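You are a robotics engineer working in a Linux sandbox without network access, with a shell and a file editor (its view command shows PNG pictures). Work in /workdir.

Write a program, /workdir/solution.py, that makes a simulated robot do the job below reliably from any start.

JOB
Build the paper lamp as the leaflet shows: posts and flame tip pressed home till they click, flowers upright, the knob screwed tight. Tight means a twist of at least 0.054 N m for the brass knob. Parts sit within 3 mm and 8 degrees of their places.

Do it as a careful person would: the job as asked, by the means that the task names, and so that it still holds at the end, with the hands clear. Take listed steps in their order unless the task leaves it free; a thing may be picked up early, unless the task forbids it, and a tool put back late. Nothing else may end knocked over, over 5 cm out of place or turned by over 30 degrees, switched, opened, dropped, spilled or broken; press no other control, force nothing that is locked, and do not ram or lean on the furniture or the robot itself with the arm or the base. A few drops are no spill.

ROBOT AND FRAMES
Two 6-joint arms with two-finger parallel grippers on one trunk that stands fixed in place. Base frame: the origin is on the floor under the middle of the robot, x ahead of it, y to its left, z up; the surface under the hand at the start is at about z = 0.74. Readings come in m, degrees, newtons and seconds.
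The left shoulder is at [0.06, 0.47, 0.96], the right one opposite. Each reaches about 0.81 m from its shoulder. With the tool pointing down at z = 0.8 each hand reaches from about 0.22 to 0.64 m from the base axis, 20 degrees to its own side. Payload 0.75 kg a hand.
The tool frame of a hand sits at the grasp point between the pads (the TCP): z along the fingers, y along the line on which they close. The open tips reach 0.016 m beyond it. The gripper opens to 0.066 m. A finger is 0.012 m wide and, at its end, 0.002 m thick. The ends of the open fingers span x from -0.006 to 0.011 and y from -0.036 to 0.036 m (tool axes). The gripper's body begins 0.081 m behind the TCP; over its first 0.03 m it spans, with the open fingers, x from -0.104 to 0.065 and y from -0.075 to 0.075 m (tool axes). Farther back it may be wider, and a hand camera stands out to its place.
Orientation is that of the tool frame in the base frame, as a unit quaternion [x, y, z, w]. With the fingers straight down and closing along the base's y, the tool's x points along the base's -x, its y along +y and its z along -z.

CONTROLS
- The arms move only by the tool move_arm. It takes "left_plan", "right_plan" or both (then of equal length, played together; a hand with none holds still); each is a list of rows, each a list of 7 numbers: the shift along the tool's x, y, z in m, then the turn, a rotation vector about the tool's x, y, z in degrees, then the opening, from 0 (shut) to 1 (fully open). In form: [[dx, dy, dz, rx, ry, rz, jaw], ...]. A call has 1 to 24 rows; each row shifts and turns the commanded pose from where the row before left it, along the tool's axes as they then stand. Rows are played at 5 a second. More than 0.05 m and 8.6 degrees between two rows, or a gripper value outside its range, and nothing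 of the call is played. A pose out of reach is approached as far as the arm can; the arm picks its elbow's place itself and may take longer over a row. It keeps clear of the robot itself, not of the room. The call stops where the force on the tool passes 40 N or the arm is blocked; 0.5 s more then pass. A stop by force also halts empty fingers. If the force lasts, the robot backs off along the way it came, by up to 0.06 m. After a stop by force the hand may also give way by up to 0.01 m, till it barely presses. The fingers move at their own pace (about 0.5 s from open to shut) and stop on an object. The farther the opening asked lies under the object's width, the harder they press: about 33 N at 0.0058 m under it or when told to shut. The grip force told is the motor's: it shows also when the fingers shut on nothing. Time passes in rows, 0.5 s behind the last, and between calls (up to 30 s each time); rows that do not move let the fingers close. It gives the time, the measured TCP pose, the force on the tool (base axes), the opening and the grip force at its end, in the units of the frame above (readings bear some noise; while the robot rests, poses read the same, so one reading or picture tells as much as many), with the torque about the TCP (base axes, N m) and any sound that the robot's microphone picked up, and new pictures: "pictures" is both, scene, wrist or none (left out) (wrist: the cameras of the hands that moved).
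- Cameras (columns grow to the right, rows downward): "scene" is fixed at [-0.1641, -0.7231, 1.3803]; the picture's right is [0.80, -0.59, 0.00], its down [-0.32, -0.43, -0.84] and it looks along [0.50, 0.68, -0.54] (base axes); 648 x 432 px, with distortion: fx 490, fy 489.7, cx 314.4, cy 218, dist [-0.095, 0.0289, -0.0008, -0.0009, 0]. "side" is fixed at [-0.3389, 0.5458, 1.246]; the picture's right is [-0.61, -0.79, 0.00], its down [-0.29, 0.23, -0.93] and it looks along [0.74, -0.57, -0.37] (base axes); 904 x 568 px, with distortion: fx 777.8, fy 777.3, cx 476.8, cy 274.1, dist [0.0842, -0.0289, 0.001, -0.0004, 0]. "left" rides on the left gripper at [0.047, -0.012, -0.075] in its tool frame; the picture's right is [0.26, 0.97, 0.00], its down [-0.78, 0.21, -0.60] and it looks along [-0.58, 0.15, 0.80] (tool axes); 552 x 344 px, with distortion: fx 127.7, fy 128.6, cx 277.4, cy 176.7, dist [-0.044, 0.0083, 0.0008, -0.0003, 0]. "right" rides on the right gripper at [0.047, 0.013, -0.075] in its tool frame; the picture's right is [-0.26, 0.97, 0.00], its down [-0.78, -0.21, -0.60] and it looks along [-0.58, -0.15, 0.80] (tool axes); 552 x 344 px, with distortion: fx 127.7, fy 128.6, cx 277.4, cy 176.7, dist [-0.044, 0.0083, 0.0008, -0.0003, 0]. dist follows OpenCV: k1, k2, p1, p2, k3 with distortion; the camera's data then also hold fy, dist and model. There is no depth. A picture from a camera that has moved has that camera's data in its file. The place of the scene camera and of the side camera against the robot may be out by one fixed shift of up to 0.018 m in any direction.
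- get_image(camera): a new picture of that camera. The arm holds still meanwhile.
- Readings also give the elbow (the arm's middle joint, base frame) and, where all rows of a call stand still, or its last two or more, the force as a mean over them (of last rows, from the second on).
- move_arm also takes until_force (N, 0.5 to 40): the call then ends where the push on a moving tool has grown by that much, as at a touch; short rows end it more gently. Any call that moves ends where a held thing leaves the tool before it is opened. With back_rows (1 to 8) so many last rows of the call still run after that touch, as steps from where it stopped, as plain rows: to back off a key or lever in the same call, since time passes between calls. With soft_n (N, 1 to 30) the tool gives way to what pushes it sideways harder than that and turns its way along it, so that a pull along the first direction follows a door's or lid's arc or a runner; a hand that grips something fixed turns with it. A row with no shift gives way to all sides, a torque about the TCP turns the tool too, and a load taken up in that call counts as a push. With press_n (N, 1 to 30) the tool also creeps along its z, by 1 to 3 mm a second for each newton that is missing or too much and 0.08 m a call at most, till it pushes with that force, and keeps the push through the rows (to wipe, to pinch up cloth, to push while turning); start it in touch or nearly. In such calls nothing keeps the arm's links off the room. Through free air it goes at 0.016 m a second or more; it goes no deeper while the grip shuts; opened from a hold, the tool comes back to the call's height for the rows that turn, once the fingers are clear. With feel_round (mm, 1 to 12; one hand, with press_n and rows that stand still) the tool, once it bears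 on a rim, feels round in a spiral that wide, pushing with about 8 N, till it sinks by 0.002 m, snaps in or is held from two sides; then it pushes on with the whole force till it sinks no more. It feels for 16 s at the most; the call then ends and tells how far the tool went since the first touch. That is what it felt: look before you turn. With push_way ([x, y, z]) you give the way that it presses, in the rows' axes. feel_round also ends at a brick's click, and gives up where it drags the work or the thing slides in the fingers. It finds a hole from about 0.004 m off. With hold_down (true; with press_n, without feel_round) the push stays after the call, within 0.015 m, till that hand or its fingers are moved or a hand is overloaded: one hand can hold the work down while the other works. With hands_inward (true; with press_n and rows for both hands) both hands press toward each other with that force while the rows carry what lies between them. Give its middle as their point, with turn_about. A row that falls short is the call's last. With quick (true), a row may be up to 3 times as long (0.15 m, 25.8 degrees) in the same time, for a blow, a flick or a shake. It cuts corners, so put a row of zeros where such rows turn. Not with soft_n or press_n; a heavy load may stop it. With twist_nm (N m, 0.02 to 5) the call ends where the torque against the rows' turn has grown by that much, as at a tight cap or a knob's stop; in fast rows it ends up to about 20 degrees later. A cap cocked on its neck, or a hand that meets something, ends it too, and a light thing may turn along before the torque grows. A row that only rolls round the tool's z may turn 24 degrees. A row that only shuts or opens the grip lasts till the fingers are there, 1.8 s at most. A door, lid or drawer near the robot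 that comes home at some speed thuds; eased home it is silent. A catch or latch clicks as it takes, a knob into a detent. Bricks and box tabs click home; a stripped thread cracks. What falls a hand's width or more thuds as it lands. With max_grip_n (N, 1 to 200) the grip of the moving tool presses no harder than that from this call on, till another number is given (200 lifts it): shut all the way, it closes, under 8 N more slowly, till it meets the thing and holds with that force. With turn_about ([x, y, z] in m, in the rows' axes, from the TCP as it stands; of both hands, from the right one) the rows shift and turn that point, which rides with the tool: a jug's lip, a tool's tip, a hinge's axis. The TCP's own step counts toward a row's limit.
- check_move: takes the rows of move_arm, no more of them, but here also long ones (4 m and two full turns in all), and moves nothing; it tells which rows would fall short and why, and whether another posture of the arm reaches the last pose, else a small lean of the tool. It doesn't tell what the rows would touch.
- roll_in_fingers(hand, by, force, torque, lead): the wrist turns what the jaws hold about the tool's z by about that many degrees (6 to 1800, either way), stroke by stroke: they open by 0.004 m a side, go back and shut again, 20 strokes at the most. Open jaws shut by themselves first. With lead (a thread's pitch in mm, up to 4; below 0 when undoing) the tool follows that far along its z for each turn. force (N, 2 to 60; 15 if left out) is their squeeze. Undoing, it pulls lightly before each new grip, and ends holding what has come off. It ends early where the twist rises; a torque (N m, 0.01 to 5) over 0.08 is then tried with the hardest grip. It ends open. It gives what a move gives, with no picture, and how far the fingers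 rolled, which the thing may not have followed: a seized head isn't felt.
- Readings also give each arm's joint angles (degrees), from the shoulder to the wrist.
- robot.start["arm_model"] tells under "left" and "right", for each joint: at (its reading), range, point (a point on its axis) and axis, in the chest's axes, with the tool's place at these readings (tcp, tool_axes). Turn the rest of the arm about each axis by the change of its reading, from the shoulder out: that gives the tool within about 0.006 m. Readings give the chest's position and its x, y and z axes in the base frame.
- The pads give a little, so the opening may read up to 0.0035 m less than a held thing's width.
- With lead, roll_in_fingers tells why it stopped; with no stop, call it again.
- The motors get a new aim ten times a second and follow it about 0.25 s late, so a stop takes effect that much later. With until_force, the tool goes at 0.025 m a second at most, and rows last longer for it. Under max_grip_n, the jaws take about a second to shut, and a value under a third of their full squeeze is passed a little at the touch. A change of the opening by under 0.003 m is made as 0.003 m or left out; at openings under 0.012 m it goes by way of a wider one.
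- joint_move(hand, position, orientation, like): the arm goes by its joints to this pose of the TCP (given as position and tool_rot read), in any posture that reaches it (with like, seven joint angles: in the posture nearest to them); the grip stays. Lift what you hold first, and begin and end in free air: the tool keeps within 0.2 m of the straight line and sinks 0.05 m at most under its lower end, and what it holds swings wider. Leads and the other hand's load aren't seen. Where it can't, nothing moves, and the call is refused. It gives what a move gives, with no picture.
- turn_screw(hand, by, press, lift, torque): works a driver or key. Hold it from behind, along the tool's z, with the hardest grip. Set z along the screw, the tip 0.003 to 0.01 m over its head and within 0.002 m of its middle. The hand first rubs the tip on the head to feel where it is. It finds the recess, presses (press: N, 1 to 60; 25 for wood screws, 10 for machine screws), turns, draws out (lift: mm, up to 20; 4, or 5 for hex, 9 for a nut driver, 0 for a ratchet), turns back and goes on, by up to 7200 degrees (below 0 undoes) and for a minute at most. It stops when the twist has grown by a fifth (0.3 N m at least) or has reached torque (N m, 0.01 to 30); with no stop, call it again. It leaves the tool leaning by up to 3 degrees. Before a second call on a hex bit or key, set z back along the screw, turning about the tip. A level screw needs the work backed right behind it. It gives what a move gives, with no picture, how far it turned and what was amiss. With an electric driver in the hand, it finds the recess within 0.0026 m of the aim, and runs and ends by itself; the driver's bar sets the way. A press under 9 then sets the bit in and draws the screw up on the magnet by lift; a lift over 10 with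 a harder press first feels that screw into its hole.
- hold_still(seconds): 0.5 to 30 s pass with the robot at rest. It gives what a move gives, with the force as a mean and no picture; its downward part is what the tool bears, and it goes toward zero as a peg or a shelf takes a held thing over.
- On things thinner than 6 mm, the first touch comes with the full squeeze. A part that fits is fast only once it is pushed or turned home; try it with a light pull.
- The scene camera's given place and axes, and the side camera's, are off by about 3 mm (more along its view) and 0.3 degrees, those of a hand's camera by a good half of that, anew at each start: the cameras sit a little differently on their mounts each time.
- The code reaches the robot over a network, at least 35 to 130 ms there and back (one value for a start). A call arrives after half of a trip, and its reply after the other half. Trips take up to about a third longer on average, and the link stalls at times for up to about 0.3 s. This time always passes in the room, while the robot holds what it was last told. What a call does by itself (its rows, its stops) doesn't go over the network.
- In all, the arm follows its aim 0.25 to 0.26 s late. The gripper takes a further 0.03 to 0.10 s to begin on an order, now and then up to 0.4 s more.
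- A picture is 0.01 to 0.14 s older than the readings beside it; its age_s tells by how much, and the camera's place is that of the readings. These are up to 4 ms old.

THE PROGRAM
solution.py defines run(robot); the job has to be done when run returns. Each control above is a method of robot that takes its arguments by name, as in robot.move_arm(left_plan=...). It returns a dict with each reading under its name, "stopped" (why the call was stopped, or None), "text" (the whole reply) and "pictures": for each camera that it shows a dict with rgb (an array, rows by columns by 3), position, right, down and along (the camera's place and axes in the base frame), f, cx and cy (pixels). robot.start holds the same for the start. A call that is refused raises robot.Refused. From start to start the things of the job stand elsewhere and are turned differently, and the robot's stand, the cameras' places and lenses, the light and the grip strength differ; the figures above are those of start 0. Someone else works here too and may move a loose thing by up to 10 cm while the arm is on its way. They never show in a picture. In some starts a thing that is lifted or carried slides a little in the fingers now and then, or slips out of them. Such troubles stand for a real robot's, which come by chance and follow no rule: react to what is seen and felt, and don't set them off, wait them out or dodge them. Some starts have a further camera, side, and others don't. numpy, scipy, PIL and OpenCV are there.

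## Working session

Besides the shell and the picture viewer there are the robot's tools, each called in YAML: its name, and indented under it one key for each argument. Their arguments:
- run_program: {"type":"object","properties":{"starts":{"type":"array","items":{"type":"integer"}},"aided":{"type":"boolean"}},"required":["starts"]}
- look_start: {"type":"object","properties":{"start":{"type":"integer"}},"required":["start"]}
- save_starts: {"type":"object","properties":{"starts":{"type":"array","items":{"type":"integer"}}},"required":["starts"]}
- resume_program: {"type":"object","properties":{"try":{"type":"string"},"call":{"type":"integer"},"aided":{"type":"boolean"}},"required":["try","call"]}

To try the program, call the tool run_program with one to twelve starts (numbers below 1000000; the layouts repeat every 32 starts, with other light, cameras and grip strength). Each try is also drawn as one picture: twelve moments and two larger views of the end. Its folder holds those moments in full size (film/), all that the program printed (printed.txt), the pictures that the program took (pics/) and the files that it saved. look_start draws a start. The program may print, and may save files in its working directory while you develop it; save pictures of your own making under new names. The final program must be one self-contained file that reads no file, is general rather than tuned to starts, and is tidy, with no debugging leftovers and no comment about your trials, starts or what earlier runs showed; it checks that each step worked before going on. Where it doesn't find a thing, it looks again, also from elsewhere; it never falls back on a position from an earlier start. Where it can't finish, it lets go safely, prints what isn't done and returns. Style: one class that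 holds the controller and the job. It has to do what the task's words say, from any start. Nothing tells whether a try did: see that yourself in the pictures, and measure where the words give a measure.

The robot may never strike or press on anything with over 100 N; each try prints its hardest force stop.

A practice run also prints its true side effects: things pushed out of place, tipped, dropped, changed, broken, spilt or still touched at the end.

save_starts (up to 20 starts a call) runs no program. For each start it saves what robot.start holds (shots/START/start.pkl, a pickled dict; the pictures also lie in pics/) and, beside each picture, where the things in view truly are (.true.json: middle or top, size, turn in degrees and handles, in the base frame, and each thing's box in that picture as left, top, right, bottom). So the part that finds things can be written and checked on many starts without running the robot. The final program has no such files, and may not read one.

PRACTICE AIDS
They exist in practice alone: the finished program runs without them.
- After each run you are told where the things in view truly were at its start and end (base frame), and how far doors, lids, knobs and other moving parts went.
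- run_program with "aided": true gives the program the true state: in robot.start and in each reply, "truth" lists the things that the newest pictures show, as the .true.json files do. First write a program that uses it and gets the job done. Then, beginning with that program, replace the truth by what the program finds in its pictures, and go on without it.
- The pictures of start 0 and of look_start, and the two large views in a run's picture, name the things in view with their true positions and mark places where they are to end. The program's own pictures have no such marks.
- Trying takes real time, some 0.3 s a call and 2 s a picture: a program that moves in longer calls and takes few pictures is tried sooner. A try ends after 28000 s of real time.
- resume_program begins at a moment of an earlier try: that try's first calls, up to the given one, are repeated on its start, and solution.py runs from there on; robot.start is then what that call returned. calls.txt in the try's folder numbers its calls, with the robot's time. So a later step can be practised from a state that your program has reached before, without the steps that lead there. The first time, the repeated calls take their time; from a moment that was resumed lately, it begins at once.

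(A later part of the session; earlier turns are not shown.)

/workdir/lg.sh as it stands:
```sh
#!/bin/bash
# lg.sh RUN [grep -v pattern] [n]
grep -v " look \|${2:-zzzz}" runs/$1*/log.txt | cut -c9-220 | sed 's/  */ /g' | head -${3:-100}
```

```bash
cd /workdir && cat src/85_job.py src/55_find.py; cat dev/hooks.py dev/full.py dev/st.py
```

```text
    # The job.

    def add(self, name, shape, place=None):
        self.things.append(make_thing(name, shape, place))
        return self.things[-1]

    def built_in(self, thing):
        return any(thing is part for part in self.lamp)

    def loose(self, kind):
        return [thing for thing in self.things if kind_of(thing) == kind and not self.built_in(thing)]

    def take_stock(self):
        """Calibrates both arms while they look over the board, and finds the parts."""
        self.find_board()
        base = self.add("base", BASE, pose(Z * MAT_Z))
        base.seat, base.sure, self.lamp = np.eye(4), True, [base]
        for k in range(4):
            self.add("pane %d" % (k + 1), PANE, pose([0.015, 0.135 + 0.048 * k, 0.75])).sure = True
            self.add("post %d" % (k + 1), POST, pose([-0.125 + 0.048 * k, -0.1122, 0.766], turn(X * np.pi / 2))).sure = True
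        views = []
        for arm in (self.right, self.left):
            self.park(self.other(arm))
            views += self.calibrate(arm, SURVEY[arm.side])
        for name, shape in (("lid", LID), ("candle", CANDLE), ("flame", FLAME), ("knob", KNOB)):
            thing = self.add(name, shape)
            for fit in sightings(views, thing)[:1]:
                note("found", name, fit.quality, fit.contrast, 1e3 * apply(fit.pose, shape.middle))
                thing.pose = fit.pose
                for view in views:
                    view.blockers.append(make_thing(name, shape, fit.pose, 0.002))
        with contextlib.suppress(Stuck):
            self.see_lamp(views, 0.003)

    def site_cost(self, site):
        """How hard the rest of the lamp would be to build at a site."""
        place, cost = pose([*site, MAT_Z]), 0.0
        for kind, feeder in (("post", self.right), ("pane", self.left), ("lid", self.right)):
            way, thing = HANDLING[kind], self.loose(kind)[0]
            for seat in SEATS[kind]:
                stances = self.stances(thing, way, shifted(place @ seat, Z * way.free), way.rim + 0.02 - way.free, self.lamp)
                cost += min([each.cost ** 2 + (each.arm is not feeder) * (0.4 if kind in PASSING else 9) for each in stances],
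                            default=20)
        return cost

    def choose_site(self):
        """Where the lamp is best built: where it stands, unless the arms reach it badly there."""
        here = self.lamp[0].pose[:2, 3]
        sites = [here] + [np.array([x, y]) for x in (0, -0.045, -0.086) for y in (-0.033, 0, 0.033)]
        costs = [self.site_cost(site) + 2 * (site is not here) + 15 * norm(site - here) for site in sites]
        note("sites", np.array(costs))
        return sites[int(np.argmin(costs))]

    def prepare_site(self):
        """Draws the base within easy reach, and sees to it that the knob can still be had once the lamp stands."""
        site, base, knob = self.choose_site(), self.lamp[0], self.loose("knob")[0]
        here = base.pose[:2, 3]
        ghosts = [make_thing("lamp", FINISHED, shifted(base.pose, np.append(way * (site - here), 0))) for way in (1, 0.5, 0)]
        self.find(knob)
        for _ in range(3):
            self.things += ghosts
            try:
                places = self.stances(knob, HANDLING["knob"], ghosts[0].pose @ SEATS["knob"][0], 0.03, ghosts[1:])
                route = self.pair(self.at_rest(knob), places)
                if not places or (route and route.cost < 3 and self.gap_round(knob, knob.pose, ghosts) > 0.012):
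                    break
                place, route = self.stopover(knob, places)
            finally:
                del self.things[-len(ghosts):]
            self.relay(knob, place, route)
        if norm(site - here) > 0.01:
            self.drag_lamp(site)

    def fetch(self, thing, seat):
        """Gets a part into the hand that can put it in."""
        if not thing.sure:
            self.find(thing)
        for _ in range(2):
            route = self.route(thing, seat)
            if route:
                break
            self.relay(thing, *self.stopover(thing, self.at_seat(thing, seat)))
        route = self.route(thing, seat) or self.best([], thing)
        note("route", thing.name, route.cost, route.take.arm.side, route.place.arm.side,
             deg(np.arccos(-route.take.grasp[2, 2])), deg(np.arccos(-route.place.grasp[2, 2])))
        self.pick_up(thing, route.take)
        if route.place.arm is not route.take.arm:
            self.hand_over(route.take.arm, route.place)

    def install(self, thing, seat):
        """Takes a part from wherever it has got to into its seat, and makes it fast."""
        kind = kind_of(thing)
        if not self.built_in(thing):
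            if all(arm.held is None for arm in self.arms):
                self.fetch(thing, seat)
            arm = self.left if self.left.held else self.right
            self.put_in(arm, seat)
            if not (thing.clicked and kind in PRESSING or self.sits(arm, thing)):
                raise Stuck("the %s does not sit in its place" % thing.name)
        if kind in PRESSING and not thing.clicked:
            self.press_on_top(thing)
            if not thing.clicked:
                raise Stuck("the %s does not click" % thing.name)
        if kind == "knob":
            self.tighten(thing)

    def next_part(self, kind, seat):
        """Of the like parts that are left, the one that is easiest to bring to a seat."""
        parts = self.loose(kind)
        if len(parts) == 1:
            return parts[0]
        routes = [self.route(part, seat) if part.sure else None for part in parts]
        return parts[int(np.argmin([route.cost + 0.1 * k if route else np.inf for k, route in enumerate(routes)]))]

    def withdraw(self, arm):
        """Backs a hand away from what it is close to; one that holds a built-in part lets go first."""
        if self.emptied(arm):
            arm.held = None
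        if arm.held is not None and not self.built_in(arm.held):
            for _ in range(8):
                if self.clearance(arm, [arm.q])[0] < 0.008:
                    self.rise(arm, 0.02)
        elif arm.held is not None or self.clearance(arm, [arm.q])[0] < 0.015:
            self.let_go(arm, max(arm.width + 0.012 * (arm.held is not None), arm.jaw * FULL_OPENING))
            self.move_lamp(self.lamp[0].pose)

    def persist(self, step, *arguments, tries=6):
        """Does a step, and after a mishap frees the hands, looks again and begins it anew."""
        for attempt in range(tries):
            try:
                if not self.lamp[0].sure:
                    self.find_lamp()
                return step(*arguments)
            except (Stuck, self.robot.Refused) as reason:
                print("Trouble: %s." % reason)
                note("TROUBLE", reason)
                for arm in self.arms:
                    with contextlib.suppress(Stuck, self.robot.Refused):
                        self.withdraw(arm)
                if attempt == tries - 1:
                    raise Stuck(reason) from None

    def find_lamp(self):
        self.find(self.lamp[0])
        self.move_lamp(self.lamp[0].pose)

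    def build(self):
        self.take_stock()
        for kind, seats in SEATS.items():
            if kind == "post":
                self.persist(self.prepare_site)
            for seat in seats:
                self.persist(self.install, self.next_part(kind, seat), seat)
                checkpoint(self, kind)

    def finish(self):
        """Puts down what is still held and takes both hands away."""
        for arm in self.arms:
            with contextlib.suppress(Stuck, self.robot.Refused):
                if arm.held is not None:
                    self.put_aside(arm)
                self.park(arm)


# Finding loose parts: colour tells where to try, edges tell which part it is and how it lies.

def rests(*leans):
    """The turns in which a part can lie, from pairs of a lean in degrees and a count of headings."""
    return [turn(Z * 2 * np.pi * k / count) @ turn(Y * rad(lean)) for lean, count in leans for k in range(count)]


LOOKS = {"candle": Record(tint="pale", rests=rests((0, 1), (90, 8)) + [turn(-Y * rad(18))]),
         "flame": Record(tint="yellow", rests=rests((0, 1), (90, 12))),
         "knob": Record(tint="yellow", rests=rests((0, 1), (180, 1), (70, 8))),
         "lid": Record(tint="dark", rests=rests((0, 48))[:12]),
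         "base": Record(tint="dark", rests=rests((0, 48))[:12]),
         "pane": Record(tint="wood", rests=[turn(Z * rad(a)) @ turn(X * np.pi / 2) for a in range(0, 180, 10)]),
         "post": Record(tint="dark", rests=rests((90, 36)))}


def tint(view, points, kind):
    """How far, from 0 to 1, the picture at these points has a part's colour, and how far glare lets that be told."""
    colour = sample(view.soft, project(view, points))
    r, g, b = np.log(colour / view.grey).T
    red, yellow = r - g, g - b
    trust = np.where((colour.min(1) > 225) & (kind != "pale"), 0.1, 1.0)
    return np.clip({"yellow": (yellow - 1.3 * red - 0.1) / 0.15,
                    "wood": (yellow - 0.05) / 0.15,
                    "dark": np.minimum((red - yellow) / 0.05, (red - 0.06) / 0.06),
                    "pale": (b + 0.2 - 3 * np.maximum(red - 0.1, 0) - 2 * np.maximum(yellow - 0.18, 0)
                             + 3 * np.clip(yellow - 0.02, 0, 0.08)) / 0.7}[kind], 0, 1), trust


def resting(shape, rotation, place):
    """The pose of a shape that lies on the mat or the desk with its middle over a place."""
    ground = MAT_Z if (np.abs(place - MAT_MIDDLE) < MAT_HALF).all() else DESK_Z
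    middle = rotation @ shape.middle
    return pose([*(place - middle[:2]), ground - (shape.skin @ rotation[2]).min()], rotation)


def middle_of(thing):
    return apply(thing.pose, thing.shape.middle)


def kind_of(thing):
    return thing.name.split()[0]


def others_in(view, thing):
    return [other for other in view.blockers if other.name != thing.name]


def contrast(views, thing):
    """By how much a thing's outline, where it is thought to be, holds more of its colour than the rim round it."""
    size, local, sums = norm(thing.shape.high - thing.shape.low) / 2 + 0.003, inverse(thing.pose), np.zeros((2, 2))
    disc = np.stack(np.meshgrid(*[np.linspace(-size, size, 30)] * 2), -1).reshape(-1, 2)
    for view in views:
        eye = view.pose[:3, 3]
        points = middle_of(thing) + disc @ np.linalg.svd([middle_of(thing) - eye])[2][1:]
        points = points[unblocked(view, points, others_in(view, thing))]
        inner, outer = (hidden(thing.shape, apply(local, eye), apply(local, 2 * points - eye), grow) for grow in (0, 0.004))
        colour, trust = tint(view, points, LOOKS[kind_of(thing)].tint)
        sums += [[colour[part] @ trust[part], trust[part].sum()] for part in (inner, outer & ~inner)]
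    return (sums[:, 0] / (sums[:, 1] + 3)) @ [1, -1]


def fit_part(views, thing, shift, lean):
    """An edge fit of a single part that may be off by this much (m, degrees), with its contrast."""
    spin = lean if kind_of(thing) in ("base", "lid", "post", "pane") else 0
    fit = fit_edges(views, [thing], leeway(shift, lean, spin, thing.pose[:3, :3]), middle_of(thing))
    fit.contrast = contrast(views, copy_at(thing, fit.pose))
    return fit


def sightings(views, thing, count=4):
    """Fits of a part at the places where the views show most of its colour, best first."""
    looks, shape, step = LOOKS[kind_of(thing)], thing.shape, 0.003
    cells = np.stack(np.meshgrid(np.arange(-0.21, 0.095, step), np.arange(-0.53, 0.47, step), indexing="ij"), -1)
    level = MAT_Z + 0.55 * (shape.high - shape.low).min()
    points, total, known = np.c_[cells.reshape(-1, 2), np.full(cells.size // 2, level)], 0.0, 1e-9
    for view in views:
        way = view.pose[:3, 3] - points
        colour, trust = tint(view, points, looks.tint)
        weight = trust * unblocked(view, points, others_in(view, thing)) * way[:, 2] ** 4 / norm(way, axis=1) ** 6
        total, known = total + weight * colour, known + weight
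    plan, known = ((each.reshape(cells.shape[:2])).astype(np.float32) for each in (total / known, known > 0.3))
    reach = np.arange(-33, 34) * step
    patch = np.stack(np.meshgrid(reach, reach, [0.0], indexing="ij"), -1).reshape(-1, 3)
    answers = []
    for rotation in looks.rests:
        local = inverse(resting(shape, rotation, np.zeros(2)))
        inner = hidden(shape, apply(local, Z * 9), apply(local, patch + Z * DESK_Z)).reshape(67, 67).astype(np.float32)
        outer = cv2.dilate(inner, cv2.getStructuringElement(cv2.MORPH_ELLIPSE, (7, 7))) - inner
        inside, around = (cv2.filter2D(plan * known, -1, mask, borderType=0)
                          / (cv2.filter2D(known, -1, mask, borderType=0) + 0.15 * mask.sum()) for mask in (inner, outer))
        answers.append((inside - around) * (cv2.filter2D(known, -1, inner, borderType=0) > 0.5 * inner.sum()))
    answers, fits, first = np.array(answers), [], np.max(answers)
    for _ in range(count):
        best = answers.max()
        if best < (0.4 * first if fits else 0.06):
            break
        place = cells[np.unravel_index(answers.max(0).argmax(), plan.shape)]
        near = norm(cells - place, axis=-1) < 0.008
        nearest = sorted(views, key=lambda view: norm(view.pose[:3, 3] - [*place, level]) + (
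            not unblocked(view, np.array([[*place, level]]), others_in(view, thing))[0]))[:3]
        for k in np.argsort(-answers[:, near].max(1))[:8]:
            if answers[k, near].max() > 0.75 * best:
                guess = resting(shape, looks.rests[k], cells[near][answers[k, near].argmax()])
                fit = fit_part(nearest, copy_at(thing, guess), 0.0035, 9 if shape.high[2] > 0.02 else 3)
                fits.append(fit)
        answers[:, norm(cells - place, axis=-1) < 0.02] = 0
    return sorted(fits, key=lambda fit: -fit.quality * fit.contrast)
import pickle,time,sys,traceback
np.set_printoptions(precision=2,suppress=True,linewidth=200,floatmode='fixed',sign=' ')
def mmdeg(t): return np.r_[t[:3]*1000,deg(t[3:])]
_LOG=open('log.txt','w'); VIEWS=[]; J=[None]
def say(*a):
    print('[%6.1f #%d]'%(J[0].reply.get('time_s',0) if J[0] else 0,CALLS[0]),*a,file=_LOG,flush=True)
CALLS=[0]
def note(*a): say('  ',*[round(float(x),4 if abs(x)<0.1 else 2) if isinstance(x,(float,np.floating)) else x for x in a])
class Spy:
    def __init__(s,r): s.r=r; s.start=r.start; s.Refused=r.Refused; s.truth=r.start.get('truth')
    def __getattr__(s,n):
        f=getattr(s.r,n)
        def g(**k):
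            CALLS[0]+=1; out=f(**k)
            if out.get('truth'): s.truth=out['truth']
            known=('time_s','left_','right_','chest','left joints allow','right joints allow')
            extra=[l for l in out['text'].split('\n') if not l.startswith(known)] if n!='get_image' else []
            if n=='check_move':
                if 'fall short' in out['text']: say('   !! check',out['text'][:160])
                return out
            if out.get('stopped') or extra: say('   !!',n,out.get('stopped'),extra)
            return out
        return g
def pack(v): return dict(rgb=v.rgb.astype(np.uint8),pose=v.pose,focal=v.focal,centre=v.centre,lens=v.lens,free=np.packbits(v.free>0.99),grey=v.grey,opening=v.opening,sure=v.sure,
    blockers=[(b.name,b.pose,b.grow) for b in v.blockers])
_look=LampBuilder.look
def look(s,arm):
    cam=s.camera_at(arm,arm.q); v=_look(s,arm); v.n=len(VIEWS)
    VIEWS.append(dict(pack(v),side=arm.side,eye=arm.eye,call=CALLS[0],truth=s.robot.truth,held=arm.held and arm.held.name,grip=arm.grip,tool=s.tool(arm),lamp=[t.name for t in s.lamp]))
    say('   look',v.n,arm.side,'sure' if v.sure else 'UNSURE',mmdeg(twist_between(cam,v.pose))); return v
LampBuilder.look=look
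MOVES=[]; _send=LampBuilder.send; _follow=LampBuilder.follow; _CUR=[None]
def send(s,arm,aims,opening=None,**o):
    r=dict(side=arm.side,aim0=arm.aim.copy(),aims=np.array(aims),q0=arm.q.copy(),held=arm.held and arm.held.name,follow=_CUR[0]); _CUR[0]=None
    try: _send(s,arm,aims,opening,**o)
    finally: MOVES.append(dict(r,q=arm.q.copy(),call=CALLS[0],force=s.reply[arm.side+'_contact_force'],stopped=s.reply.get('stopped')))
def follow(s,arm,path,opening=None,push=None,free=True,**o):
    _CUR[0]=dict(path=np.array(path),push=push,free=free); _follow(s,arm,path,opening,push,free,**o)
LampBuilder.send=send; LampBuilder.follow=follow
def checkpoint(j,kind): save(j,'%02d'%len(j.lamp))
def F(j,arm): return j.reply[arm.side+'_contact_force']
def guarded(fn):
    def run(robot):
        if globals().get('RESUME'):
            j=J[0]=object.__new__(LampBuilder); d,CALLS[0]=pickle.load(open('/workdir/runs/'+RESUME,'rb')); vars(j).update(d); j.robot=Spy(robot)
            j.clicks=getattr(j,'clicks',0)
            for t in j.things: t.shape=globals()[kind_of(t).upper()]
        else: j=J[0]=LampBuilder(Spy(robot))
        try: fn(j)
        except Exception: say(traceback.format_exc()); print(traceback.format_exc()[-100:])
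        pickle.dump(VIEWS,open('views.pkl','wb')); pickle.dump(MOVES,open('moves.pkl','wb'))
    return run
def save(j,tag):
    r=j.robot; j.robot=None; rp=j.reply; j.reply={k:v for k,v in rp.items() if k!='pictures'}
    masks=[a.masks for a in j.arms]
    for a in j.arms: a.masks={}
    pickle.dump((vars(j),CALLS[0]),open(f'state_{tag}.pkl','wb')); j.robot=r; j.reply=rp
    for a,m in zip(j.arms,masks): a.masks=m
    say('SAVED',tag,CALLS[0])
def truth(j,name): return [t for t in j.robot.truth if t['name']==name]
LampBuilder.named=lambda s,k:[t for t in s.things if kind_of(t)==k]
@guarded
def run(j):
    try:
        if not globals().get('RESUME'): j.build()
        else:
            steps=[(k,s) for k,ss in SEATS.items() for s in ss]
            for n in range(len(j.lamp)-1,len(steps)):
                k,s=steps[n]
                if n==2: j.persist(j.prepare_site)
                j.persist(j.install,j.next_part(k,s),s); checkpoint(j,k)
        say('ALL DONE')
    except Stuck as e: say('GAVE UP',e,traceback.format_exc()[-600:]); print('GAVE UP',e)
    j.finish()
from dv import *
import core
core.note=lambda *a:None; LampBuilder.named=lambda s,k:[t for t in s.things if kind_of(t)==k]
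def state(path):
    j=object.__new__(LampBuilder); d,_=pickle.load(open('/workdir/runs/'+path,'rb')); vars(j).update(d)
    for t in j.things: t.shape=getattr(core,kind_of(t).upper())
    return j
```

```bash
cd /workdir && cat src/30_camera.py src/40_shape.py
```

```text
# A view is a picture with its lens and the camera's pose.

def make_view(picture):
    u, _, vt = np.linalg.svd(np.c_[picture["right"], picture["down"], picture["along"]])
    rgb = np.asarray(picture["rgb"], np.float32)
    return Record(rgb=rgb, soft=cv2.GaussianBlur(rgb, (0, 0), 0.6) + 14, pose=pose(picture["position"], u @ vt),
                  focal=np.array([picture["f"], picture.get("fy", picture["f"])]),
                  centre=np.array([picture["cx"], picture["cy"]]), lens=np.array(picture.get("dist", [0.0] * 5), float),
                  size=np.array(rgb.shape[1::-1]), free=np.ones(rgb.shape[:2], np.float32), blockers=[],
                  grey=np.full(3, 128.0))


def distort(lens, xy):
    k1, k2, p1, p2, k3 = lens
    x, y = xy[..., 0], xy[..., 1]
    r = x * x + y * y
    gain = 1 + r * (k1 + r * (k2 + r * k3))
    return np.stack([x * gain + 2 * p1 * x * y + p2 * (r + 2 * x * x),
                     y * gain + 2 * p2 * x * y + p1 * (r + 2 * y * y)], -1)


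def project(view, points, camera=None):
    local = apply(inverse(view.pose if camera is None else camera), points)
    xy = local[..., :2] / np.maximum(local[..., 2:], 1e-4)
    limit = 1.25 * norm(view.size / 2 / view.focal)
    xy = xy * np.minimum(1, limit / np.maximum(norm(xy, axis=-1, keepdims=True), 1e-9))
    return distort(view.lens, xy) * view.focal + view.centre


def rays(view, pixels):
    """Unit rays in the camera's axes."""
    goal = (np.asarray(pixels, float) - view.centre) / view.focal
    xy = goal.copy()
    for _ in range(16):
        xy += 0.6 * (goal - distort(view.lens, xy))
    return unit(np.concatenate([xy, np.ones_like(xy[..., :1])], -1))


def at_height(camera, directions, height):
    world = directions @ camera[:3, :3].T
    return camera[:3, 3] + world * (height - camera[2, 3]) / np.minimum(world[..., 2:], -1e-3)


def sample(image, pixels, border=cv2.BORDER_REPLICATE):
    flat = np.asarray(pixels, np.float32).reshape(-1, 2)
    grid = np.pad(flat, ((0, -len(flat) % 512 + 512), (0, 0))).reshape(-1, 512, 2)
    out = cv2.remap(image, grid[..., 0], grid[..., 1], cv2.INTER_LINEAR, borderMode=border)
    return out.reshape(-1, *image.shape[2:])[:len(flat)].reshape(*np.shape(pixels)[:-1], *image.shape[2:])


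def in_sight(view, pixels):
    return sample(view.free, pixels, cv2.BORDER_CONSTANT) > 0.99


def past_fingers(view, eye, opening):
    """The mask of the pixels that a hand's own fingers leave free; eye is the camera in the tool frame."""
    pixels = np.stack(np.meshgrid(*(np.arange(0.5, size, 2) for size in view.size)), -1)
    ways = (rays(view, pixels) @ eye[:3, :3].T).astype(np.float32)
    free = ways[..., 2] > 0.03
    for corners, side in itertools.product(FINGER_BODIES, (-1, 1)):
        planes = ConvexHull((corners + Y * opening / 2) * [1, side, 1]).equations
        rate = ways @ planes[:, :3].T.astype(np.float32)
        reach = (0.0007 - planes[:, 3] - planes[:, :3] @ eye[:3, 3]) / np.where(rate == 0, 1e-9, rate)
        free &= np.where(rate < 0, reach, 0).max(-1) > np.where(rate > 0, reach, 1).min(-1)
    return cv2.resize(free.astype(np.float32), tuple(view.size))


def grid_marks(view):
    """Points on thin pale lines: their rays, the normals of the lines' planes, a pixel's angle."""
    smooth = cv2.GaussianBlur(np.log(view.rgb.mean(2) + 12), (0, 0), 1.1)
    gx, gy, xx, yy, xy = (cv2.Sobel(smooth, cv2.CV_32F, a, b) / c
                          for a, b, c in ((1, 0, 8), (0, 1, 8), (2, 0, 4), (0, 2, 4), (1, 1, 4)))
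    mean, spread = (xx + yy) / 2, np.hypot((xx - yy) / 2, xy)
    crest = mean - spread
    colour = cv2.GaussianBlur(view.rgb, (0, 0), 1.5)
    found = (crest < -0.004) & (np.abs(mean + spread) < -0.45 * crest) & (colour.mean(2) > 35)
    found &= (np.ptp(colour, axis=2) < 0.25 * (colour.max(2) + 8)) & (view.free > 0.99)
    found[:3] = found[-3:] = found[:, :3] = found[:, -3:] = False
    row, column = np.nonzero(found)
    skew, stretch = (cv2.GaussianBlur(a * (crest < 0), (0, 0), 1.5)[found] for a in (xy, xx - yy))
    angle = 0.5 * np.arctan2(-2 * skew, -stretch)
    across = np.c_[np.cos(angle), np.sin(angle)]
    step = across * (-(np.c_[gx[found], gy[found]] * across).sum(1) / crest[found])[:, None]
    near = (np.abs(step) < 0.6).all(1)
    pixels, across = (np.c_[column, row] + step)[near], across[near]
    ray = rays(view, pixels)
    normal = unit(np.cross(ray, rays(view, pixels + across[:, ::-1] * [1, -1])))
    return Record(ray=ray, normal=normal, pixel=np.abs((rays(view, pixels + across) * normal).sum(1)))


def over_mat(marks, camera, margin):
    place = at_height(camera, marks.ray, MAT_Z)[:, :2] - MAT_MIDDLE
    return (np.abs(place) < MAT_HALF + margin).all(1) & (marks.ray @ camera[2, :3] < -0.2)


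def grid_guesses(marks, camera, pivot, span):
    """Camera poses, turned about the pivot by up to span degrees, in which the marks repeat like the grid."""
    normal, ray = marks.normal @ camera[:3, :3].T, marks.ray @ camera[:3, :3].T
    use = over_mat(marks, camera, 0.03) & (np.abs(normal[:, :2]).min(1) < 0.25) & (ray[:, 2] < -0.45)
    use = np.nonzero(use)[0][::max(1, use.sum() // 1200)]
    if len(use) < 30:
        return []
    family = np.abs(normal[use, 0]) < np.abs(normal[use, 1])
    steps = rad(np.linspace(-span, span, 2 * int(np.ceil(span / 1.6)) + 1))
    tries = np.array(list(itertools.product(steps, repeat=3)))
    turns = Rotation.from_rotvec(tries[norm(tries, axis=1) <= 1.15 * rad(span)]).as_matrix()
    places = pivot + turns @ (camera[:3, 3] - pivot)
    turned = np.einsum("gij,nj->gni", turns, ray[use])
    bins, extent, spectra = 2048, 12.0, []
    for axis in (0, 1):
        part = turned[:, family == axis]
        index = np.round(part[..., axis] / -part[..., 2] / extent * bins).astype(int) % bins
        counts = np.bincount((index + bins * np.arange(len(turns))[:, None]).ravel(), minlength=bins * len(turns))
        spectra.append(np.fft.rfft(counts.reshape(-1, bins), axis=1)[:, :400])
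    heights = MAT_Z + np.arange(400) / extent * GRID
    score = (np.abs(spectra[0]) + np.abs(spectra[1])) * (np.abs(heights - places[:, 2:]) < 0.002 * span + 0.004)
    guesses = []
    for g in np.argsort(-score.max(1))[:3]:
        k = score[g].argmax()
        place = MAT_MIDDLE + np.angle([spectra[0][g, k], spectra[1][g, k]]) / (2 * np.pi) * GRID
        place = places[g, :2] + wrap(place - places[g, :2], GRID)
        guesses.append(pose([*place, heights[k]], turns[g] @ camera[:3, :3]))
    return guesses


def fit_grid(marks, camera, prior=None, scales=(2.5, 1.5, 1.0, 0.7, 0.5, 0.4, 0.4)):
    """Refines a camera pose on the grid; prior is a pose and its information matrix."""
    mean, weight = prior or (camera, np.diag([1e2] * 3 + [1.0] * 3))
    for scale in scales:
        normal = marks.normal @ camera[:3, :3].T
        use = over_mat(marks, camera, -0.006) & (np.abs(normal[:, :2]).min(1) < 0.12)
        axis = (np.abs(normal[use, 0]) < np.abs(normal[use, 1])).astype(int)
        each, eye = np.arange(len(axis)), camera[:3, 3]
        ray, point = marks.ray[use] @ camera[:3, :3].T, at_height(camera, marks.ray[use], MAT_Z)
        to_line = np.zeros((len(axis), 3))
        to_line[each, axis] = point[each, axis] - wrap(point[each, axis] - MAT_MIDDLE[axis], GRID) - eye[axis]
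        to_line[:, 2] = MAT_Z - eye[2]
        plane = np.cross(np.eye(3)[1 - axis], unit(to_line)) / marks.pixel[use, None]
        error, slope = (plane * ray).sum(1), np.c_[plane / norm(point - eye, axis=1)[:, None], np.cross(ray, plane)]
        resolved = GRID * np.abs(slope[each, axis]) > 3.5
        trust = 0.5 * resolved / (1 + (error / scale) ** 2) ** 2
        information = slope.T @ (slope * trust[:, None])
        pull = weight @ twist_between(camera, mean) - slope.T @ (trust * error)
        camera = twisted(camera, np.linalg.solve(information + weight, pull))
    hits = (np.abs(error) < 0.7) & resolved
    return Record(pose=camera, hits=int(hits.sum()), share=hits.sum() / max(resolved.sum(), 1), points=point[hits],
                  information=information)


# A shape is a set of blocks (boxes or upright cylinders) less its holes, with its edges.

def box(x, y, z, at=(0, 0)):
    return Record(low=np.array([x[0] + at[0], y[0] + at[1], z[0]]), round=False,
                  high=np.array([x[1] + at[0], y[1] + at[1], z[1]]))


def prism(width, z, at=(0, 0)):
    return box((-width / 2, width / 2), (-width / 2, width / 2), z, at)


def cylinder(width, z):
    block = prism(width, z)
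    block.round = True
    return block


def contains(blocks, points):
    inside = np.zeros(points.shape[:-1], bool)
    for block in blocks:
        within = ((points > block.low) & (points < block.high)).all(-1)
        inside |= within & (norm(points[..., :2], axis=-1) < block.high[0]) if block.round else within
    return inside


def make_shape(solids, holes=(), profile=(), gap=0.002, warm=True):
    """Edges are the boxes' creases, and the outline of a (radius, height) profile turned about z."""
    points, tangents = [np.zeros((0, 3))], [np.zeros((0, 3))]
    boxes = [b for b in (*solids, *holes) if not b.round]
    for axis in range(3):
        a, b = (axis + 1) % 3, (axis + 2) % 3
        corners = itertools.product(*({c for block in boxes for c in (block.low[k], block.high[k])} for k in (a, b)))
        cuts = sorted({c for block in boxes for c in (block.low[axis], block.high[axis])})
        counts = [(p, q, max(1, round((q - p) / gap))) for p, q in zip(cuts, cuts[1:]) if q - p > 0.4 * gap]
        along = np.array([p + (q - p) * (i + 0.5) / n for p, q, n in counts for i in range(n)])
        for corner in corners:
            line = np.zeros((len(along), 3))
            line[:, axis], line[:, [a, b]] = along, corner
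            around = line[:, None] + 1e-5 * np.array(
                [i * np.eye(3)[a] + j * np.eye(3)[b] for i in (-1, 1) for j in (-1, 1)])
            filled = contains([s for s in solids if not s.round], around) & ~contains(holes, around)
            points.append(line[filled.sum(1) % 2 == 1])
            tangents.append(np.tile(np.eye(3)[axis], (len(points[-1]), 1)))
    profile = np.array(profile, float).reshape(-1, 2)
    steps = unit(np.diff(profile, axis=0))
    for (radius, height), before, after in zip(profile[1:], steps, steps[1:]):
        if before @ after < 0.6:
            angle = np.linspace(0, 2 * np.pi, int(2 * np.pi * radius / gap) + 4, endpoint=False)
            points.append(np.c_[radius * np.cos(angle), radius * np.sin(angle), np.full_like(angle, height)])
            tangents.append(np.c_[-np.sin(angle), np.cos(angle), 0 * angle])
    flanks = [(*(p + (q - p) * (i + 0.5) / n), *step) for p, q, step in zip(profile, profile[1:], steps)
              if abs(step[1]) > 0.1 for n in [max(1, round(norm(q - p) / gap))] for i in range(n)]
    low, high = np.min([s.low for s in solids], 0), np.max([s.high for s in solids], 0)
    skin = [(r * np.cos(a), r * np.sin(a), h) for r, h in profile for a in rad(np.arange(0, 360, 30))]
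    for block in (s for s in solids if not s.round):
        grid = np.array(list(itertools.product(*(np.linspace(p, q, int((q - p) / 0.02) + 2)
                                                 for p, q in zip(block.low, block.high)))))
        skin += list(grid[((grid == block.low) | (grid == block.high)).any(1)])
    return Record(solids=list(solids), holes=list(holes), points=np.vstack(points), tangents=np.vstack(tangents),
                  flanks=np.array(flanks).reshape(-1, 4), low=low, high=high, middle=(low + high) / 2, warm=warm,
                  skin=np.array(skin))


def outline(shape, eye):
    """Edge points and their directions as seen from the eye, all in the shape's frame."""
    radius, height, outward, upward = shape.flanks.T
    cosine = (radius - outward / upward * (height - eye[2])) / max(norm(eye[:2]), 1e-6)
    radius, height, outward, upward, cosine = (np.tile(a[np.abs(cosine) < 1], 2)
                                               for a in (radius, height, outward, upward, cosine))
    angle = np.arctan2(eye[1], eye[0]) + np.arccos(cosine) * np.repeat([1, -1], len(cosine) // 2)
    c, s = np.cos(angle), np.sin(angle)
    return (np.vstack([shape.points, np.c_[radius * c, radius * s, height]]),
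            np.vstack([shape.tangents, np.c_[outward * c, outward * s, upward]]))


def passage(block, eye, steps, grow):
    """Where the lines eye + t * step enter and leave a block."""
    steps = np.where(np.abs(steps) < 1e-9, 1e-9, steps)
    near, far = (block.low - grow - eye) / steps, (block.high + grow - eye) / steps
    enter, leave = np.minimum(near, far).max(1), np.maximum(near, far).min(1)
    if block.round:
        a, b = (steps[:, :2] ** 2).sum(1), steps[:, :2] @ eye[:2]
        root = np.sqrt(np.maximum(b * b - a * (eye[:2] @ eye[:2] - (block.high[0] + grow) ** 2), 0))
        enter, leave = np.maximum(enter, (-b - root) / a), np.minimum(leave, (-b + root) / a)
    return enter, leave


def hidden(shape, eye, points, grow=-2e-5):
    """Which points the shape hides from the eye."""
    steps = points - eye
    out = np.zeros(len(points), bool)
    enter, leave = passage(Record(low=shape.low, high=shape.high, round=False), eye, steps, grow)
    some = np.nonzero(np.maximum(enter, 0) < np.minimum(leave, 1))[0]
    if len(some):
        holes = [passage(hole, eye, steps[some], -grow) for hole in shape.holes]
        for solid in shape.solids:
            enter, leave = passage(solid, eye, steps[some], grow)
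            enter, leave = np.maximum(enter, 0), np.minimum(leave, 1)
            blocked = enter < leave
            for first, last in holes:
                blocked &= (first > enter) | (last < leave)
            out[some] |= blocked
    return out


def distance(shape, points):
    """How far points lie outside a shape's solids."""
    nearest = np.inf
    for block in shape.solids:
        local = points - (block.low + block.high) / 2
        over = np.abs(local) - (block.high - block.low) / 2
        if block.round:
            over = np.stack([norm(local[..., :2], axis=-1) - block.high[0], over[..., 2]], -1)
        nearest = np.minimum(nearest, norm(np.maximum(over, 0), axis=-1) + np.minimum(over.max(-1), 0))
    return nearest


def unblocked(view, points, things):
    """Which points are in the picture and behind none of the things."""
    seen = in_sight(view, project(view, points))
    for thing in things:
        local = inverse(thing.pose)
        seen &= ~hidden(thing.shape, apply(local, view.pose[:3, 3]), apply(local, points), thing.grow)
    return seen


def visible_edges(view, group):
    """The edge points of a group of things that a view shows: places, directions, whether on warm wood."""
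    names = [thing.name for thing in group]
    others, found = [thing for thing in view.blockers if thing.name not in names], []
    for thing in group:
        eye = apply(inverse(thing.pose), view.pose[:3, 3])
        points, tangents = outline(thing.shape, eye)
        seen = ~hidden(thing.shape, eye, points)
        points, tangents = apply(thing.pose, points[seen]), tangents[seen] @ thing.pose[:3, :3].T
        seen = unblocked(view, points, others + [other for other in group if other is not thing])
        found.append((points[seen], tangents[seen], np.full(seen.sum(), thing.shape.warm)))
    return [np.concatenate(column) for column in zip(*found)]


def edge_profiles(view, points, tangents, warm, pivot, reach):
    """For each edge point: how a twist about the pivot moves it, and the picture's edge strength across it."""
    pixels = project(view, points)
    gain = np.stack([(project(view, points + 1e-5 * axis) - pixels) / 1e-5 for axis in np.eye(3)], -1)
    along = np.einsum("nij,nj->ni", gain, tangents)
    length = np.maximum(norm(along, axis=1), 1e-9)
    along /= length[:, None]
    across = along[:, ::-1] * [1, -1]
    shift = np.einsum("ni,nij->nj", across, gain)
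    line = pixels[:, None] + across[:, None] * np.arange(-reach - 1.5, reach + 1.6, 0.5)[:, None]
    colour = sum(sample(view.soft, line + k * along[:, None]) for k in (-1, 0, 1)) / 3
    slope = (colour[:, 4:-2] - colour[:, 2:-4]) * 2 / (colour[:, 6:] + colour[:, :-6])
    grey = slope.mean(-1)
    strength = np.sqrt(grey ** 2 + 1.5 * ((slope - grey[..., None]) ** 2).sum(-1))
    warmth = np.log(colour[..., 0] / colour[..., 2] * view.grey[2] / view.grey[0])
    gate = np.where(warm[:, None], np.clip((np.maximum(warmth[:, 6:], warmth[:, :-6]) - 0.1) / 0.12, 0.1, 1), 1)
    gate = gate * in_sight(view, line[:, 3:-3])
    return Record(slope=np.c_[shift, np.cross(points - pivot, shift)], strength=strength, sign=np.sign(grey),
                  step=norm(colour[:, 4:-2] - colour[:, 2:-4], axis=-1), score=gate * strength / (strength + 0.06),
                  weight=np.minimum(length * 0.001, 1))


def nearest_edges(edges, width):
    """The offset in pixels of the likeliest edge on each profile, its score, and its brighter side."""
    s = edges.step
    offsets = (np.arange(s.shape[1]) - s.shape[1] // 2) * 0.5
    merit = (edges.score * np.sqrt(edges.strength) * np.exp(-0.5 * (offsets / width) ** 2))[:, 1:-1]
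    merit = merit * (s[:, 1:-1] >= s[:, :-2]) * (s[:, 1:-1] > s[:, 2:])
    each, k = np.arange(len(s)), merit.argmax(1) + 1
    left, middle, right = s[each, k - 1], s[each, k], s[each, k + 1]
    fine = np.clip(0.25 * (left - right) / np.minimum(left - 2 * middle + right, -1e-9), -0.25, 0.25)
    return offsets[k] + fine, edges.score[each, k] * (merit.max(1) > 0), edges.sign[each, k]


def best_shift(edges, slope):
    """A random search, from coarse to fine, for the amounts that lay the profiles' middles on edges."""
    every = max(1, len(slope) // 400)
    score = (edges.score * edges.weight[:, None])[::every].astype(np.float32)
    slope, rng, size = slope[::every].astype(np.float32), np.random.default_rng(0), slope.shape[1]
    tries, spread = np.vstack([np.zeros(size), rng.normal(size=(2000, size))]), 1.0
    for blur in (3.0, 2.0, 1.2, 0.8, 0.5):
        table = cv2.GaussianBlur(score, (15, 1), blur)
        table -= table.mean(1, keepdims=True)
        index = np.clip(2 * tries.astype(np.float32) @ slope.T + table.shape[1] / 2, 0, table.shape[1] - 1)
        merit = table[np.arange(len(table)), index.astype(int)].mean(1) - 0.002 * (tries ** 2).sum(1)
        best, spread = tries[np.argsort(-merit)[:30]], spread * 0.55
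        noise = rng.normal(size=(750, size)) * spread * rng.uniform(0.1, 1, (750, 1))
        tries = np.vstack([best, np.repeat(best, 25, 0) + noise])
    return best[0]


def fit_edges(views, group, freedom, pivot=None):
    """Fits a rigid group of things to the views; the columns of freedom are the twists it may be off by."""
    pivot = group[0].pose[:3, 3] if pivot is None else pivot

    def motion(amount):
        return twisted(pose(pivot), freedom @ amount) @ pose(-pivot)

    def gather(amount, reach):
        moved = [copy_at(thing, motion(amount) @ thing.pose) for thing in group]
        edges = [vars(edge_profiles(view, *visible_edges(view, moved), pivot, reach)) for view in views]
        edges = Record(**{key: np.concatenate([each[key] for each in edges]) for key in edges[0]})
        return edges, edges.slope @ freedom

    amount = np.zeros(freedom.shape[1])
    failed = Record(motion=np.eye(4), pose=group[0].pose, quality=0.0, count=0, amount=amount, sigma=amount + 1, bloom=0)
    edges, slope = gather(amount, 1)
    if len(slope) < 8:
        return failed
    reach = min(np.ceil(2.5 * np.percentile(norm(slope, axis=1), 90)) + 2, 24)
    amount = best_shift(*gather(amount, reach))
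    for width, scale in ((1.5, 1.0), (1.0, 0.6), (0.8, 0.45)):
        edges, slope = gather(amount, 3)
        if len(slope) < 8:
            return failed
        offset, score, brighter = nearest_edges(edges, width)
        slope = np.c_[slope, BLOOM * brighter]
        step = np.zeros(slope.shape[1])
        for _ in range(4):
            trust = 2 * edges.weight * score ** 2 / (1 + ((offset - slope @ step) / scale) ** 2) ** 2
            information = slope.T @ (slope * trust[:, None]) + np.eye(len(step))
            step = np.linalg.solve(information, slope.T @ (trust * offset) - np.r_[amount, 0])
        amount = amount + step[:-1]
    matched = (np.abs(offset - slope @ step) < 0.8) & (score > 0.25)
    return Record(motion=motion(amount), pose=motion(amount) @ group[0].pose, amount=amount,
                  quality=float(edges.weight @ matched / edges.weight.sum()), count=int(matched.sum()),
                  sigma=np.sqrt(np.diag(np.linalg.inv(information)))[:-1], bloom=step[-1] * BLOOM)


def leeway(shift, tilt, spin, axes=np.eye(3)):
    """Twists along and about the given axes: shifts in m, tilts (about x and y) and spin (about z) in degrees."""
    sizes = np.r_[np.broadcast_to(shift, 3), rad(np.broadcast_to(tilt, 2)), rad(spin)]
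    return (np.kron(np.eye(2), axes) * sizes)[:, sizes > 0]


def make_thing(name, shape, place=None, grow=-2e-5):
    return Record(name=name, shape=shape, pose=place, grow=grow, sure=False)


def copy_at(thing, place):
    return make_thing(thing.name, thing.shape, place, thing.grow)
```

```bash
cd /workdir && ./lg.sh 028_start4 zzzz 90; ./lg.sh 028_start16 zzzz 40; ls runs/028_start4
```

```text
#33] found lid 0.93 0.85 [ -26.59 -434.98 758.39]
#33] found candle 0.89 0.43 [-99.82 61.21 772.27]
#33] found flame 0.74 0.64 [-175.98 285.69 749.55]
#33] found knob 0.66 0.7 [-166.42 327.26 749.66]
#33] lamp 0.89 2962 [ 0.38 0.34 748.12] 0.0754 [ 0.02 0.02 0.23 0.62 0.61 0.04]
#41] confirm candle 0.82 0.54 [-0.04 0.24 0.61]
#41] route candle 0.61 right right 30.0 30.0
#45] take candle 0.93 200 [ 0.89 -0.14 -0.21]
#49] gripped 0.0365 24.1 [-0.32 -0.10 0.33]
#51] grip 0.73 0.9 [-0.49 -0.26 -0.21]
#54] lamp 0.86 431 [ 0.44 0.23 747.94] -0.26 [ 0.05 0.04 0.28 0.72 0.76 0.11]
#54] grip 0.83 0.83 [-0.45 -0.26 -0.34]
#56] lower [-1.03 -1.52 -1.87] [-2.3, -2.7, 3.0]
#57] lamp 0.78 319 [ 0.51 0.05 747.95] -0.41 [ 0.05 0.04 0.27 0.70 0.79 0.12]
#57] grip 0.78 0.78 [-0.35 -0.26 -0.37]
#59] lower [ 0.48 0.59 0.31] [1.0, 1.2, 3.3]
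#60] slide [ 0.97 -0.17 2.83] [-7.6, -8.0, 2.5]
#61] lamp 0.8 319 [ 0.58 0.03 747.88] -0.44 [ 0.05 0.04 0.26 0.67 0.79 0.12]
#61] grip 0.78 0.78 [-0.28 -0.26 -0.39]
#62] in [ 0.54 0.85 0.32]
#69] lamp 0.85 1023 [ 0.25 0.12 747.83] -0.0395 [ 0.04 0.04 0.27 0.64 0.58 0.08]
#69] misfit candle 0.86 301 [-0.49 0.00 -0.56] [-0.33 -0.21 -0.00] [ 0.16 0.13 0.06 0.21 0.25]
#69] SAVED 02 69
#77] confirm flame 0.98 0.85 [-0.26 0.24 -1.57]
#77] route flame 2.88 left left 55.0 55.0
#81] take flame 0.92 65 [-0.60 0.00 0.02]
#84] gripped 0.0165 23.9 [ 0.87 -0.41 0.71]
#86] grip 0.88 0.88 [-0.03 0.08 -0.04]
#91] lamp 0.86 456 [ 0.75 -0.07 747.53] -0.28 [ 0.08 0.06 0.29 0.63 0.72 0.15]
#91] grip 0.91 0.91 [ 0.03 -0.03 0.21]
#93] lower [ 2.09 1.38 0.18] [0.6, -1.5, 2.7]
#94] lamp 0.81 441 [ 0.61 -0.07 747.73] -0.12 [ 0.07 0.06 0.24 0.61 0.71 0.14]
#94] grip 0.97 0.97 [ 0.02 0.08 0.09]
#96] lower [-0.48 -2.00 2.35] [-7.0, 16.1, 5.2]
#97] slide [-0.33 -1.63 7.46] [7.4, -19.3, -5.6]
#98] slide [-0.04 -1.02 7.05] [9.6, -20.5, -5.3]
#99] lamp 0.83 448 [ 0.19 -0.07 747.84] -0.0647 [ 0.07 0.06 0.23 0.64 0.68 0.16]
#99] grip 0.97 0.97 [ 0.05 0.04 0.19]
#102] lower [-0.81 0.38 -1.58] [0.9, -2.6, 3.1]
#103] lamp 0.78 432 [ 0.16 -0.16 747.99] -0.0904 [ 0.07 0.06 0.26 0.64 0.69 0.16]
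#103] grip 0.91 0.91 [ 0.07 0.01 0.21]
#105] lower [ 0.60 -2.62 8.09] [-5.6, 14.8, 6.4]
#106] slide [ 0.77 -1.51 12.70] [-0.8, -1.1, 6.9]
#107] slide [ 0.90 -1.67 12.40] [-3.8, 5.8, 9.2]
#108] slide [ 1.28 -1.74 11.51] [-6.8, 12.0, 12.1]
#109] slide [ 1.36 -1.21 10.44] [0.1, -0.3, 9.4]
#110] lamp 0.69 378 [ 0.49 -0.20 747.87] -0.0187 [ 0.07 0.06 0.24 0.67 0.71 0.17]
#110] grip 0.88 0.88 [ 0.06 0.03 0.16]
#113] lower [ 0.36 1.92 -2.14] [-3.5, 6.3, 3.3]
#114] lamp 0.74 407 [ 0.29 -0.07 748.02] -0.23 [ 0.07 0.07 0.26 0.69 0.70 0.16]
#114] grip 0.75 0.94 [ 0.09 -0.10 0.20]
#116] lower [-0.43 -2.68 5.80] [-4.1, 8.7, 5.2]
#117] slide [ 2.31 0.60 9.80] [-2.0, 3.5, 5.9]
#118] slide [ 2.87 1.18 9.28] [-1.0, 2.7, 6.4]
#119] slide [ 3.41 2.31 8.92] [0.6, 0.2, 6.0]
#120] slide [ 3.88 2.79 8.51] [1.6, -0.5, 8.8]
#121] lamp 0.7 379 [ 0.31 -0.29 747.92] -0.0326 [ 0.07 0.06 0.24 0.66 0.70 0.15]
#121] grip 0.67 0.83 [ 0.07 -0.03 0.14]
#124] lower [ 0.36 -0.08 1.31] [0.1, -2.1, 3.4]
#125] lamp 0.68 372 [ 0.45 -0.28 747.97] -0.0874 [ 0.08 0.06 0.27 0.67 0.74 0.16]
#125] grip 0.97 0.97 [ 0.07 0.03 0.23]
#127] lower [ 2.41 -0.91 4.77] [-2.2, 3.7, 2.9]
#128] slide [ 1.68 -0.70 9.88] [-2.3, 4.5, 6.0]
#129] slide [ 2.30 0.12 9.38] [-3.7, 8.2, 9.3]
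#130] slide [ 2.34 0.28 9.43] [-1.9, 5.1, 8.7]
#131] slide [ 3.14 0.41 9.18] [2.3, -5.9, 10.1]
#132] lamp 0.68 373 [ 0.57 -0.27 747.74] -0.0232 [ 0.07 0.06 0.24 0.67 0.70 0.16]
#132] grip 0.87 0.87 [ 0.07 -0.01 0.24]
#135] lower [ 1.40 2.35 -1.53] [-6.7, 13.3, 5.7]
#136] lamp 0.67 364 [ 0.37 -0.25 747.91] -0.21 [ 0.07 0.07 0.27 0.68 0.72 0.17]
#136] grip 0.67 0.95 SLID [ 0.46 -0.06 0.55]
#138] lower [-1.00 -3.31 5.97] [-5.1, 12.9, 7.5]
#139] slide [ 0.53 -0.63 10.82] [-5.4, 11.2, 7.8]
#140] slide [ 1.74 0.71 10.59] [-4.0, 10.3, 7.7]
#141] slide [ 2.30 0.85 10.18] [-0.4, 5.6, 7.7]
#142] slide [ 3.49 1.76 9.79] [3.8, -6.6, 7.6]
#143] lamp 0.62 337 [ 0.23 -0.20 747.90] -0.0028 [ 0.07 0.06 0.24 0.67 0.70 0.16]
#143] grip 0.97 0.97 [-0.05 0.19 -0.11]
#146] lower [-0.32 -2.65 5.40] [-1.2, 2.1, 3.1]
#147] lamp 0.66 350 [ 0.47 -0.23 747.91] -0.11 [ 0.09 0.06 0.28 0.65 0.74 0.16]
#147] grip 0.92 0.92 [-0.06 0.13 -0.09]
#149] lower [ 1.55 -0.77 4.09] [-6.8, 13.0, 7.1]
#150] slide [ 3.61 -0.18 9.62] [1.5, -3.2, 5.4]
#151] slide [ 3.95 -0.33 9.45] [3.8, -7.6, 7.0]
#152] slide [ 6.08 2.37 8.19] [-0.8, 3.3, 8.4]
#153] slide [ 6.65 2.98 7.85] [3.4, -4.0, 7.6]
#154] lamp 0.66 344 [ 0.27 -0.30 747.89] -0.0476 [ 0.08 0.06 0.24 0.66 0.66 0.16]
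#154] grip 0.9 0.9 [-0.03 0.09 -0.02]
#157] lower [-0.29 0.14 -0.83] [-6.3, 14.0, 6.0]
#158] lamp 0.64 346 [ 0.08 -0.28 747.89] 0.0147 [ 0.07 0.06 0.25 0.70 0.72 0.17]
#33] found lid 0.85 0.72 [ -8.59 -440.79 758.67]
#33] found candle 0.84 0.58 [-168.90 -53.73 769.48]
#33] found flame 0.97 0.81 [-109.68 224.24 757.40]
#33] found knob 0.67 0.82 [-135.68 78.40 757.45]
#33] lamp 0.87 3189 [ 0.61 0.25 747.90] -0.0384 [ 0.03 0.03 0.37 0.70 0.72 0.05]
#41] confirm candle 0.89 0.68 [ 0.37 0.12 -0.51]
#41] route candle 0.44 right right 30.0 30.0
#45] take candle 0.81 172 [-0.38 0.16 -0.10]
#48] gripped 0.0364 25.8 [-0.07 1.30 0.46]
#50] grip 0.66 0.8 [ 0.51 0.02 0.56]
#53] lamp 0.85 362 [ 0.20 0.44 748.17] 0.15 [ 0.07 0.06 0.37 0.83 0.82 0.17]
#53] grip 0.7 0.81 [ 0.40 -0.08 0.63]
#55] lower [-2.87 -2.59 -4.88] [-9.1, -11.9, 1.6]
#56] lamp 0.69 262 [ -0.02 0.47 748.17] 0.13 [ 0.06 0.06 0.37 0.86 0.81 0.13]
#56] grip 0.74 0.83 [ 0.44 -0.08 0.55]
#58] lower [-0.28 0.16 1.99] [-4.0, -5.5, 5.0]
#59] slide [ 0.44 0.96 3.35] [-4.1, -5.6, 3.1]
#60] lamp 0.74 304 [ 0.10 0.10 748.08] 0.21 [ 0.06 0.06 0.33 0.82 0.80 0.13]
#60] grip 0.61 0.78 [ 0.09 -0.17 0.38]
#61] in [ 0.45 -0.55 0.39]
#68] lamp 0.82 868 [ 0.37 0.52 748.03] -0.0245 [ 0.06 0.05 0.31 0.67 0.62 0.10]
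#68] misfit candle 0.83 299 [-0.26 -0.78 0.15] [-0.77 -0.12 0.00] [ 0.18 0.12 0.05 0.20 0.26]
#68] SAVED 02 68
#78] confirm flame 0.98 0.79 [ 0.46 -0.01 -0.09]
#78] TROUBLE the flame is out of reach
#78] TROUBLE the flame is out of reach
#78] TROUBLE the flame is out of reach
#78] TROUBLE the flame is out of reach
#78] TROUBLE the flame is out of reach
#78] TROUBLE the flame is out of reach
#78] GAVE UP the flame is out of reach Traceback (most recent call last):
solution.py", line 2004, in run
ot globals().get('RESUME'): j.build()
 ~~~~~~~^^
solution.py", line 1926, in build
.persist(self.install, self.next_part(kind, seat), seat)
~~~~~~~~^^^^^^^^^^^^^^^^^^^^^^^^^^^^^^^^^^^^^^^^^^^^^^^^
solution.py", line 1914, in persist
e Stuck(reason) from None
h>.Stuck: the flame is out of reach
calls.txt
film
film.png
log.txt
moves.pkl
pics
printed.txt
solution.py
state_02.pkl
views.pkl
```

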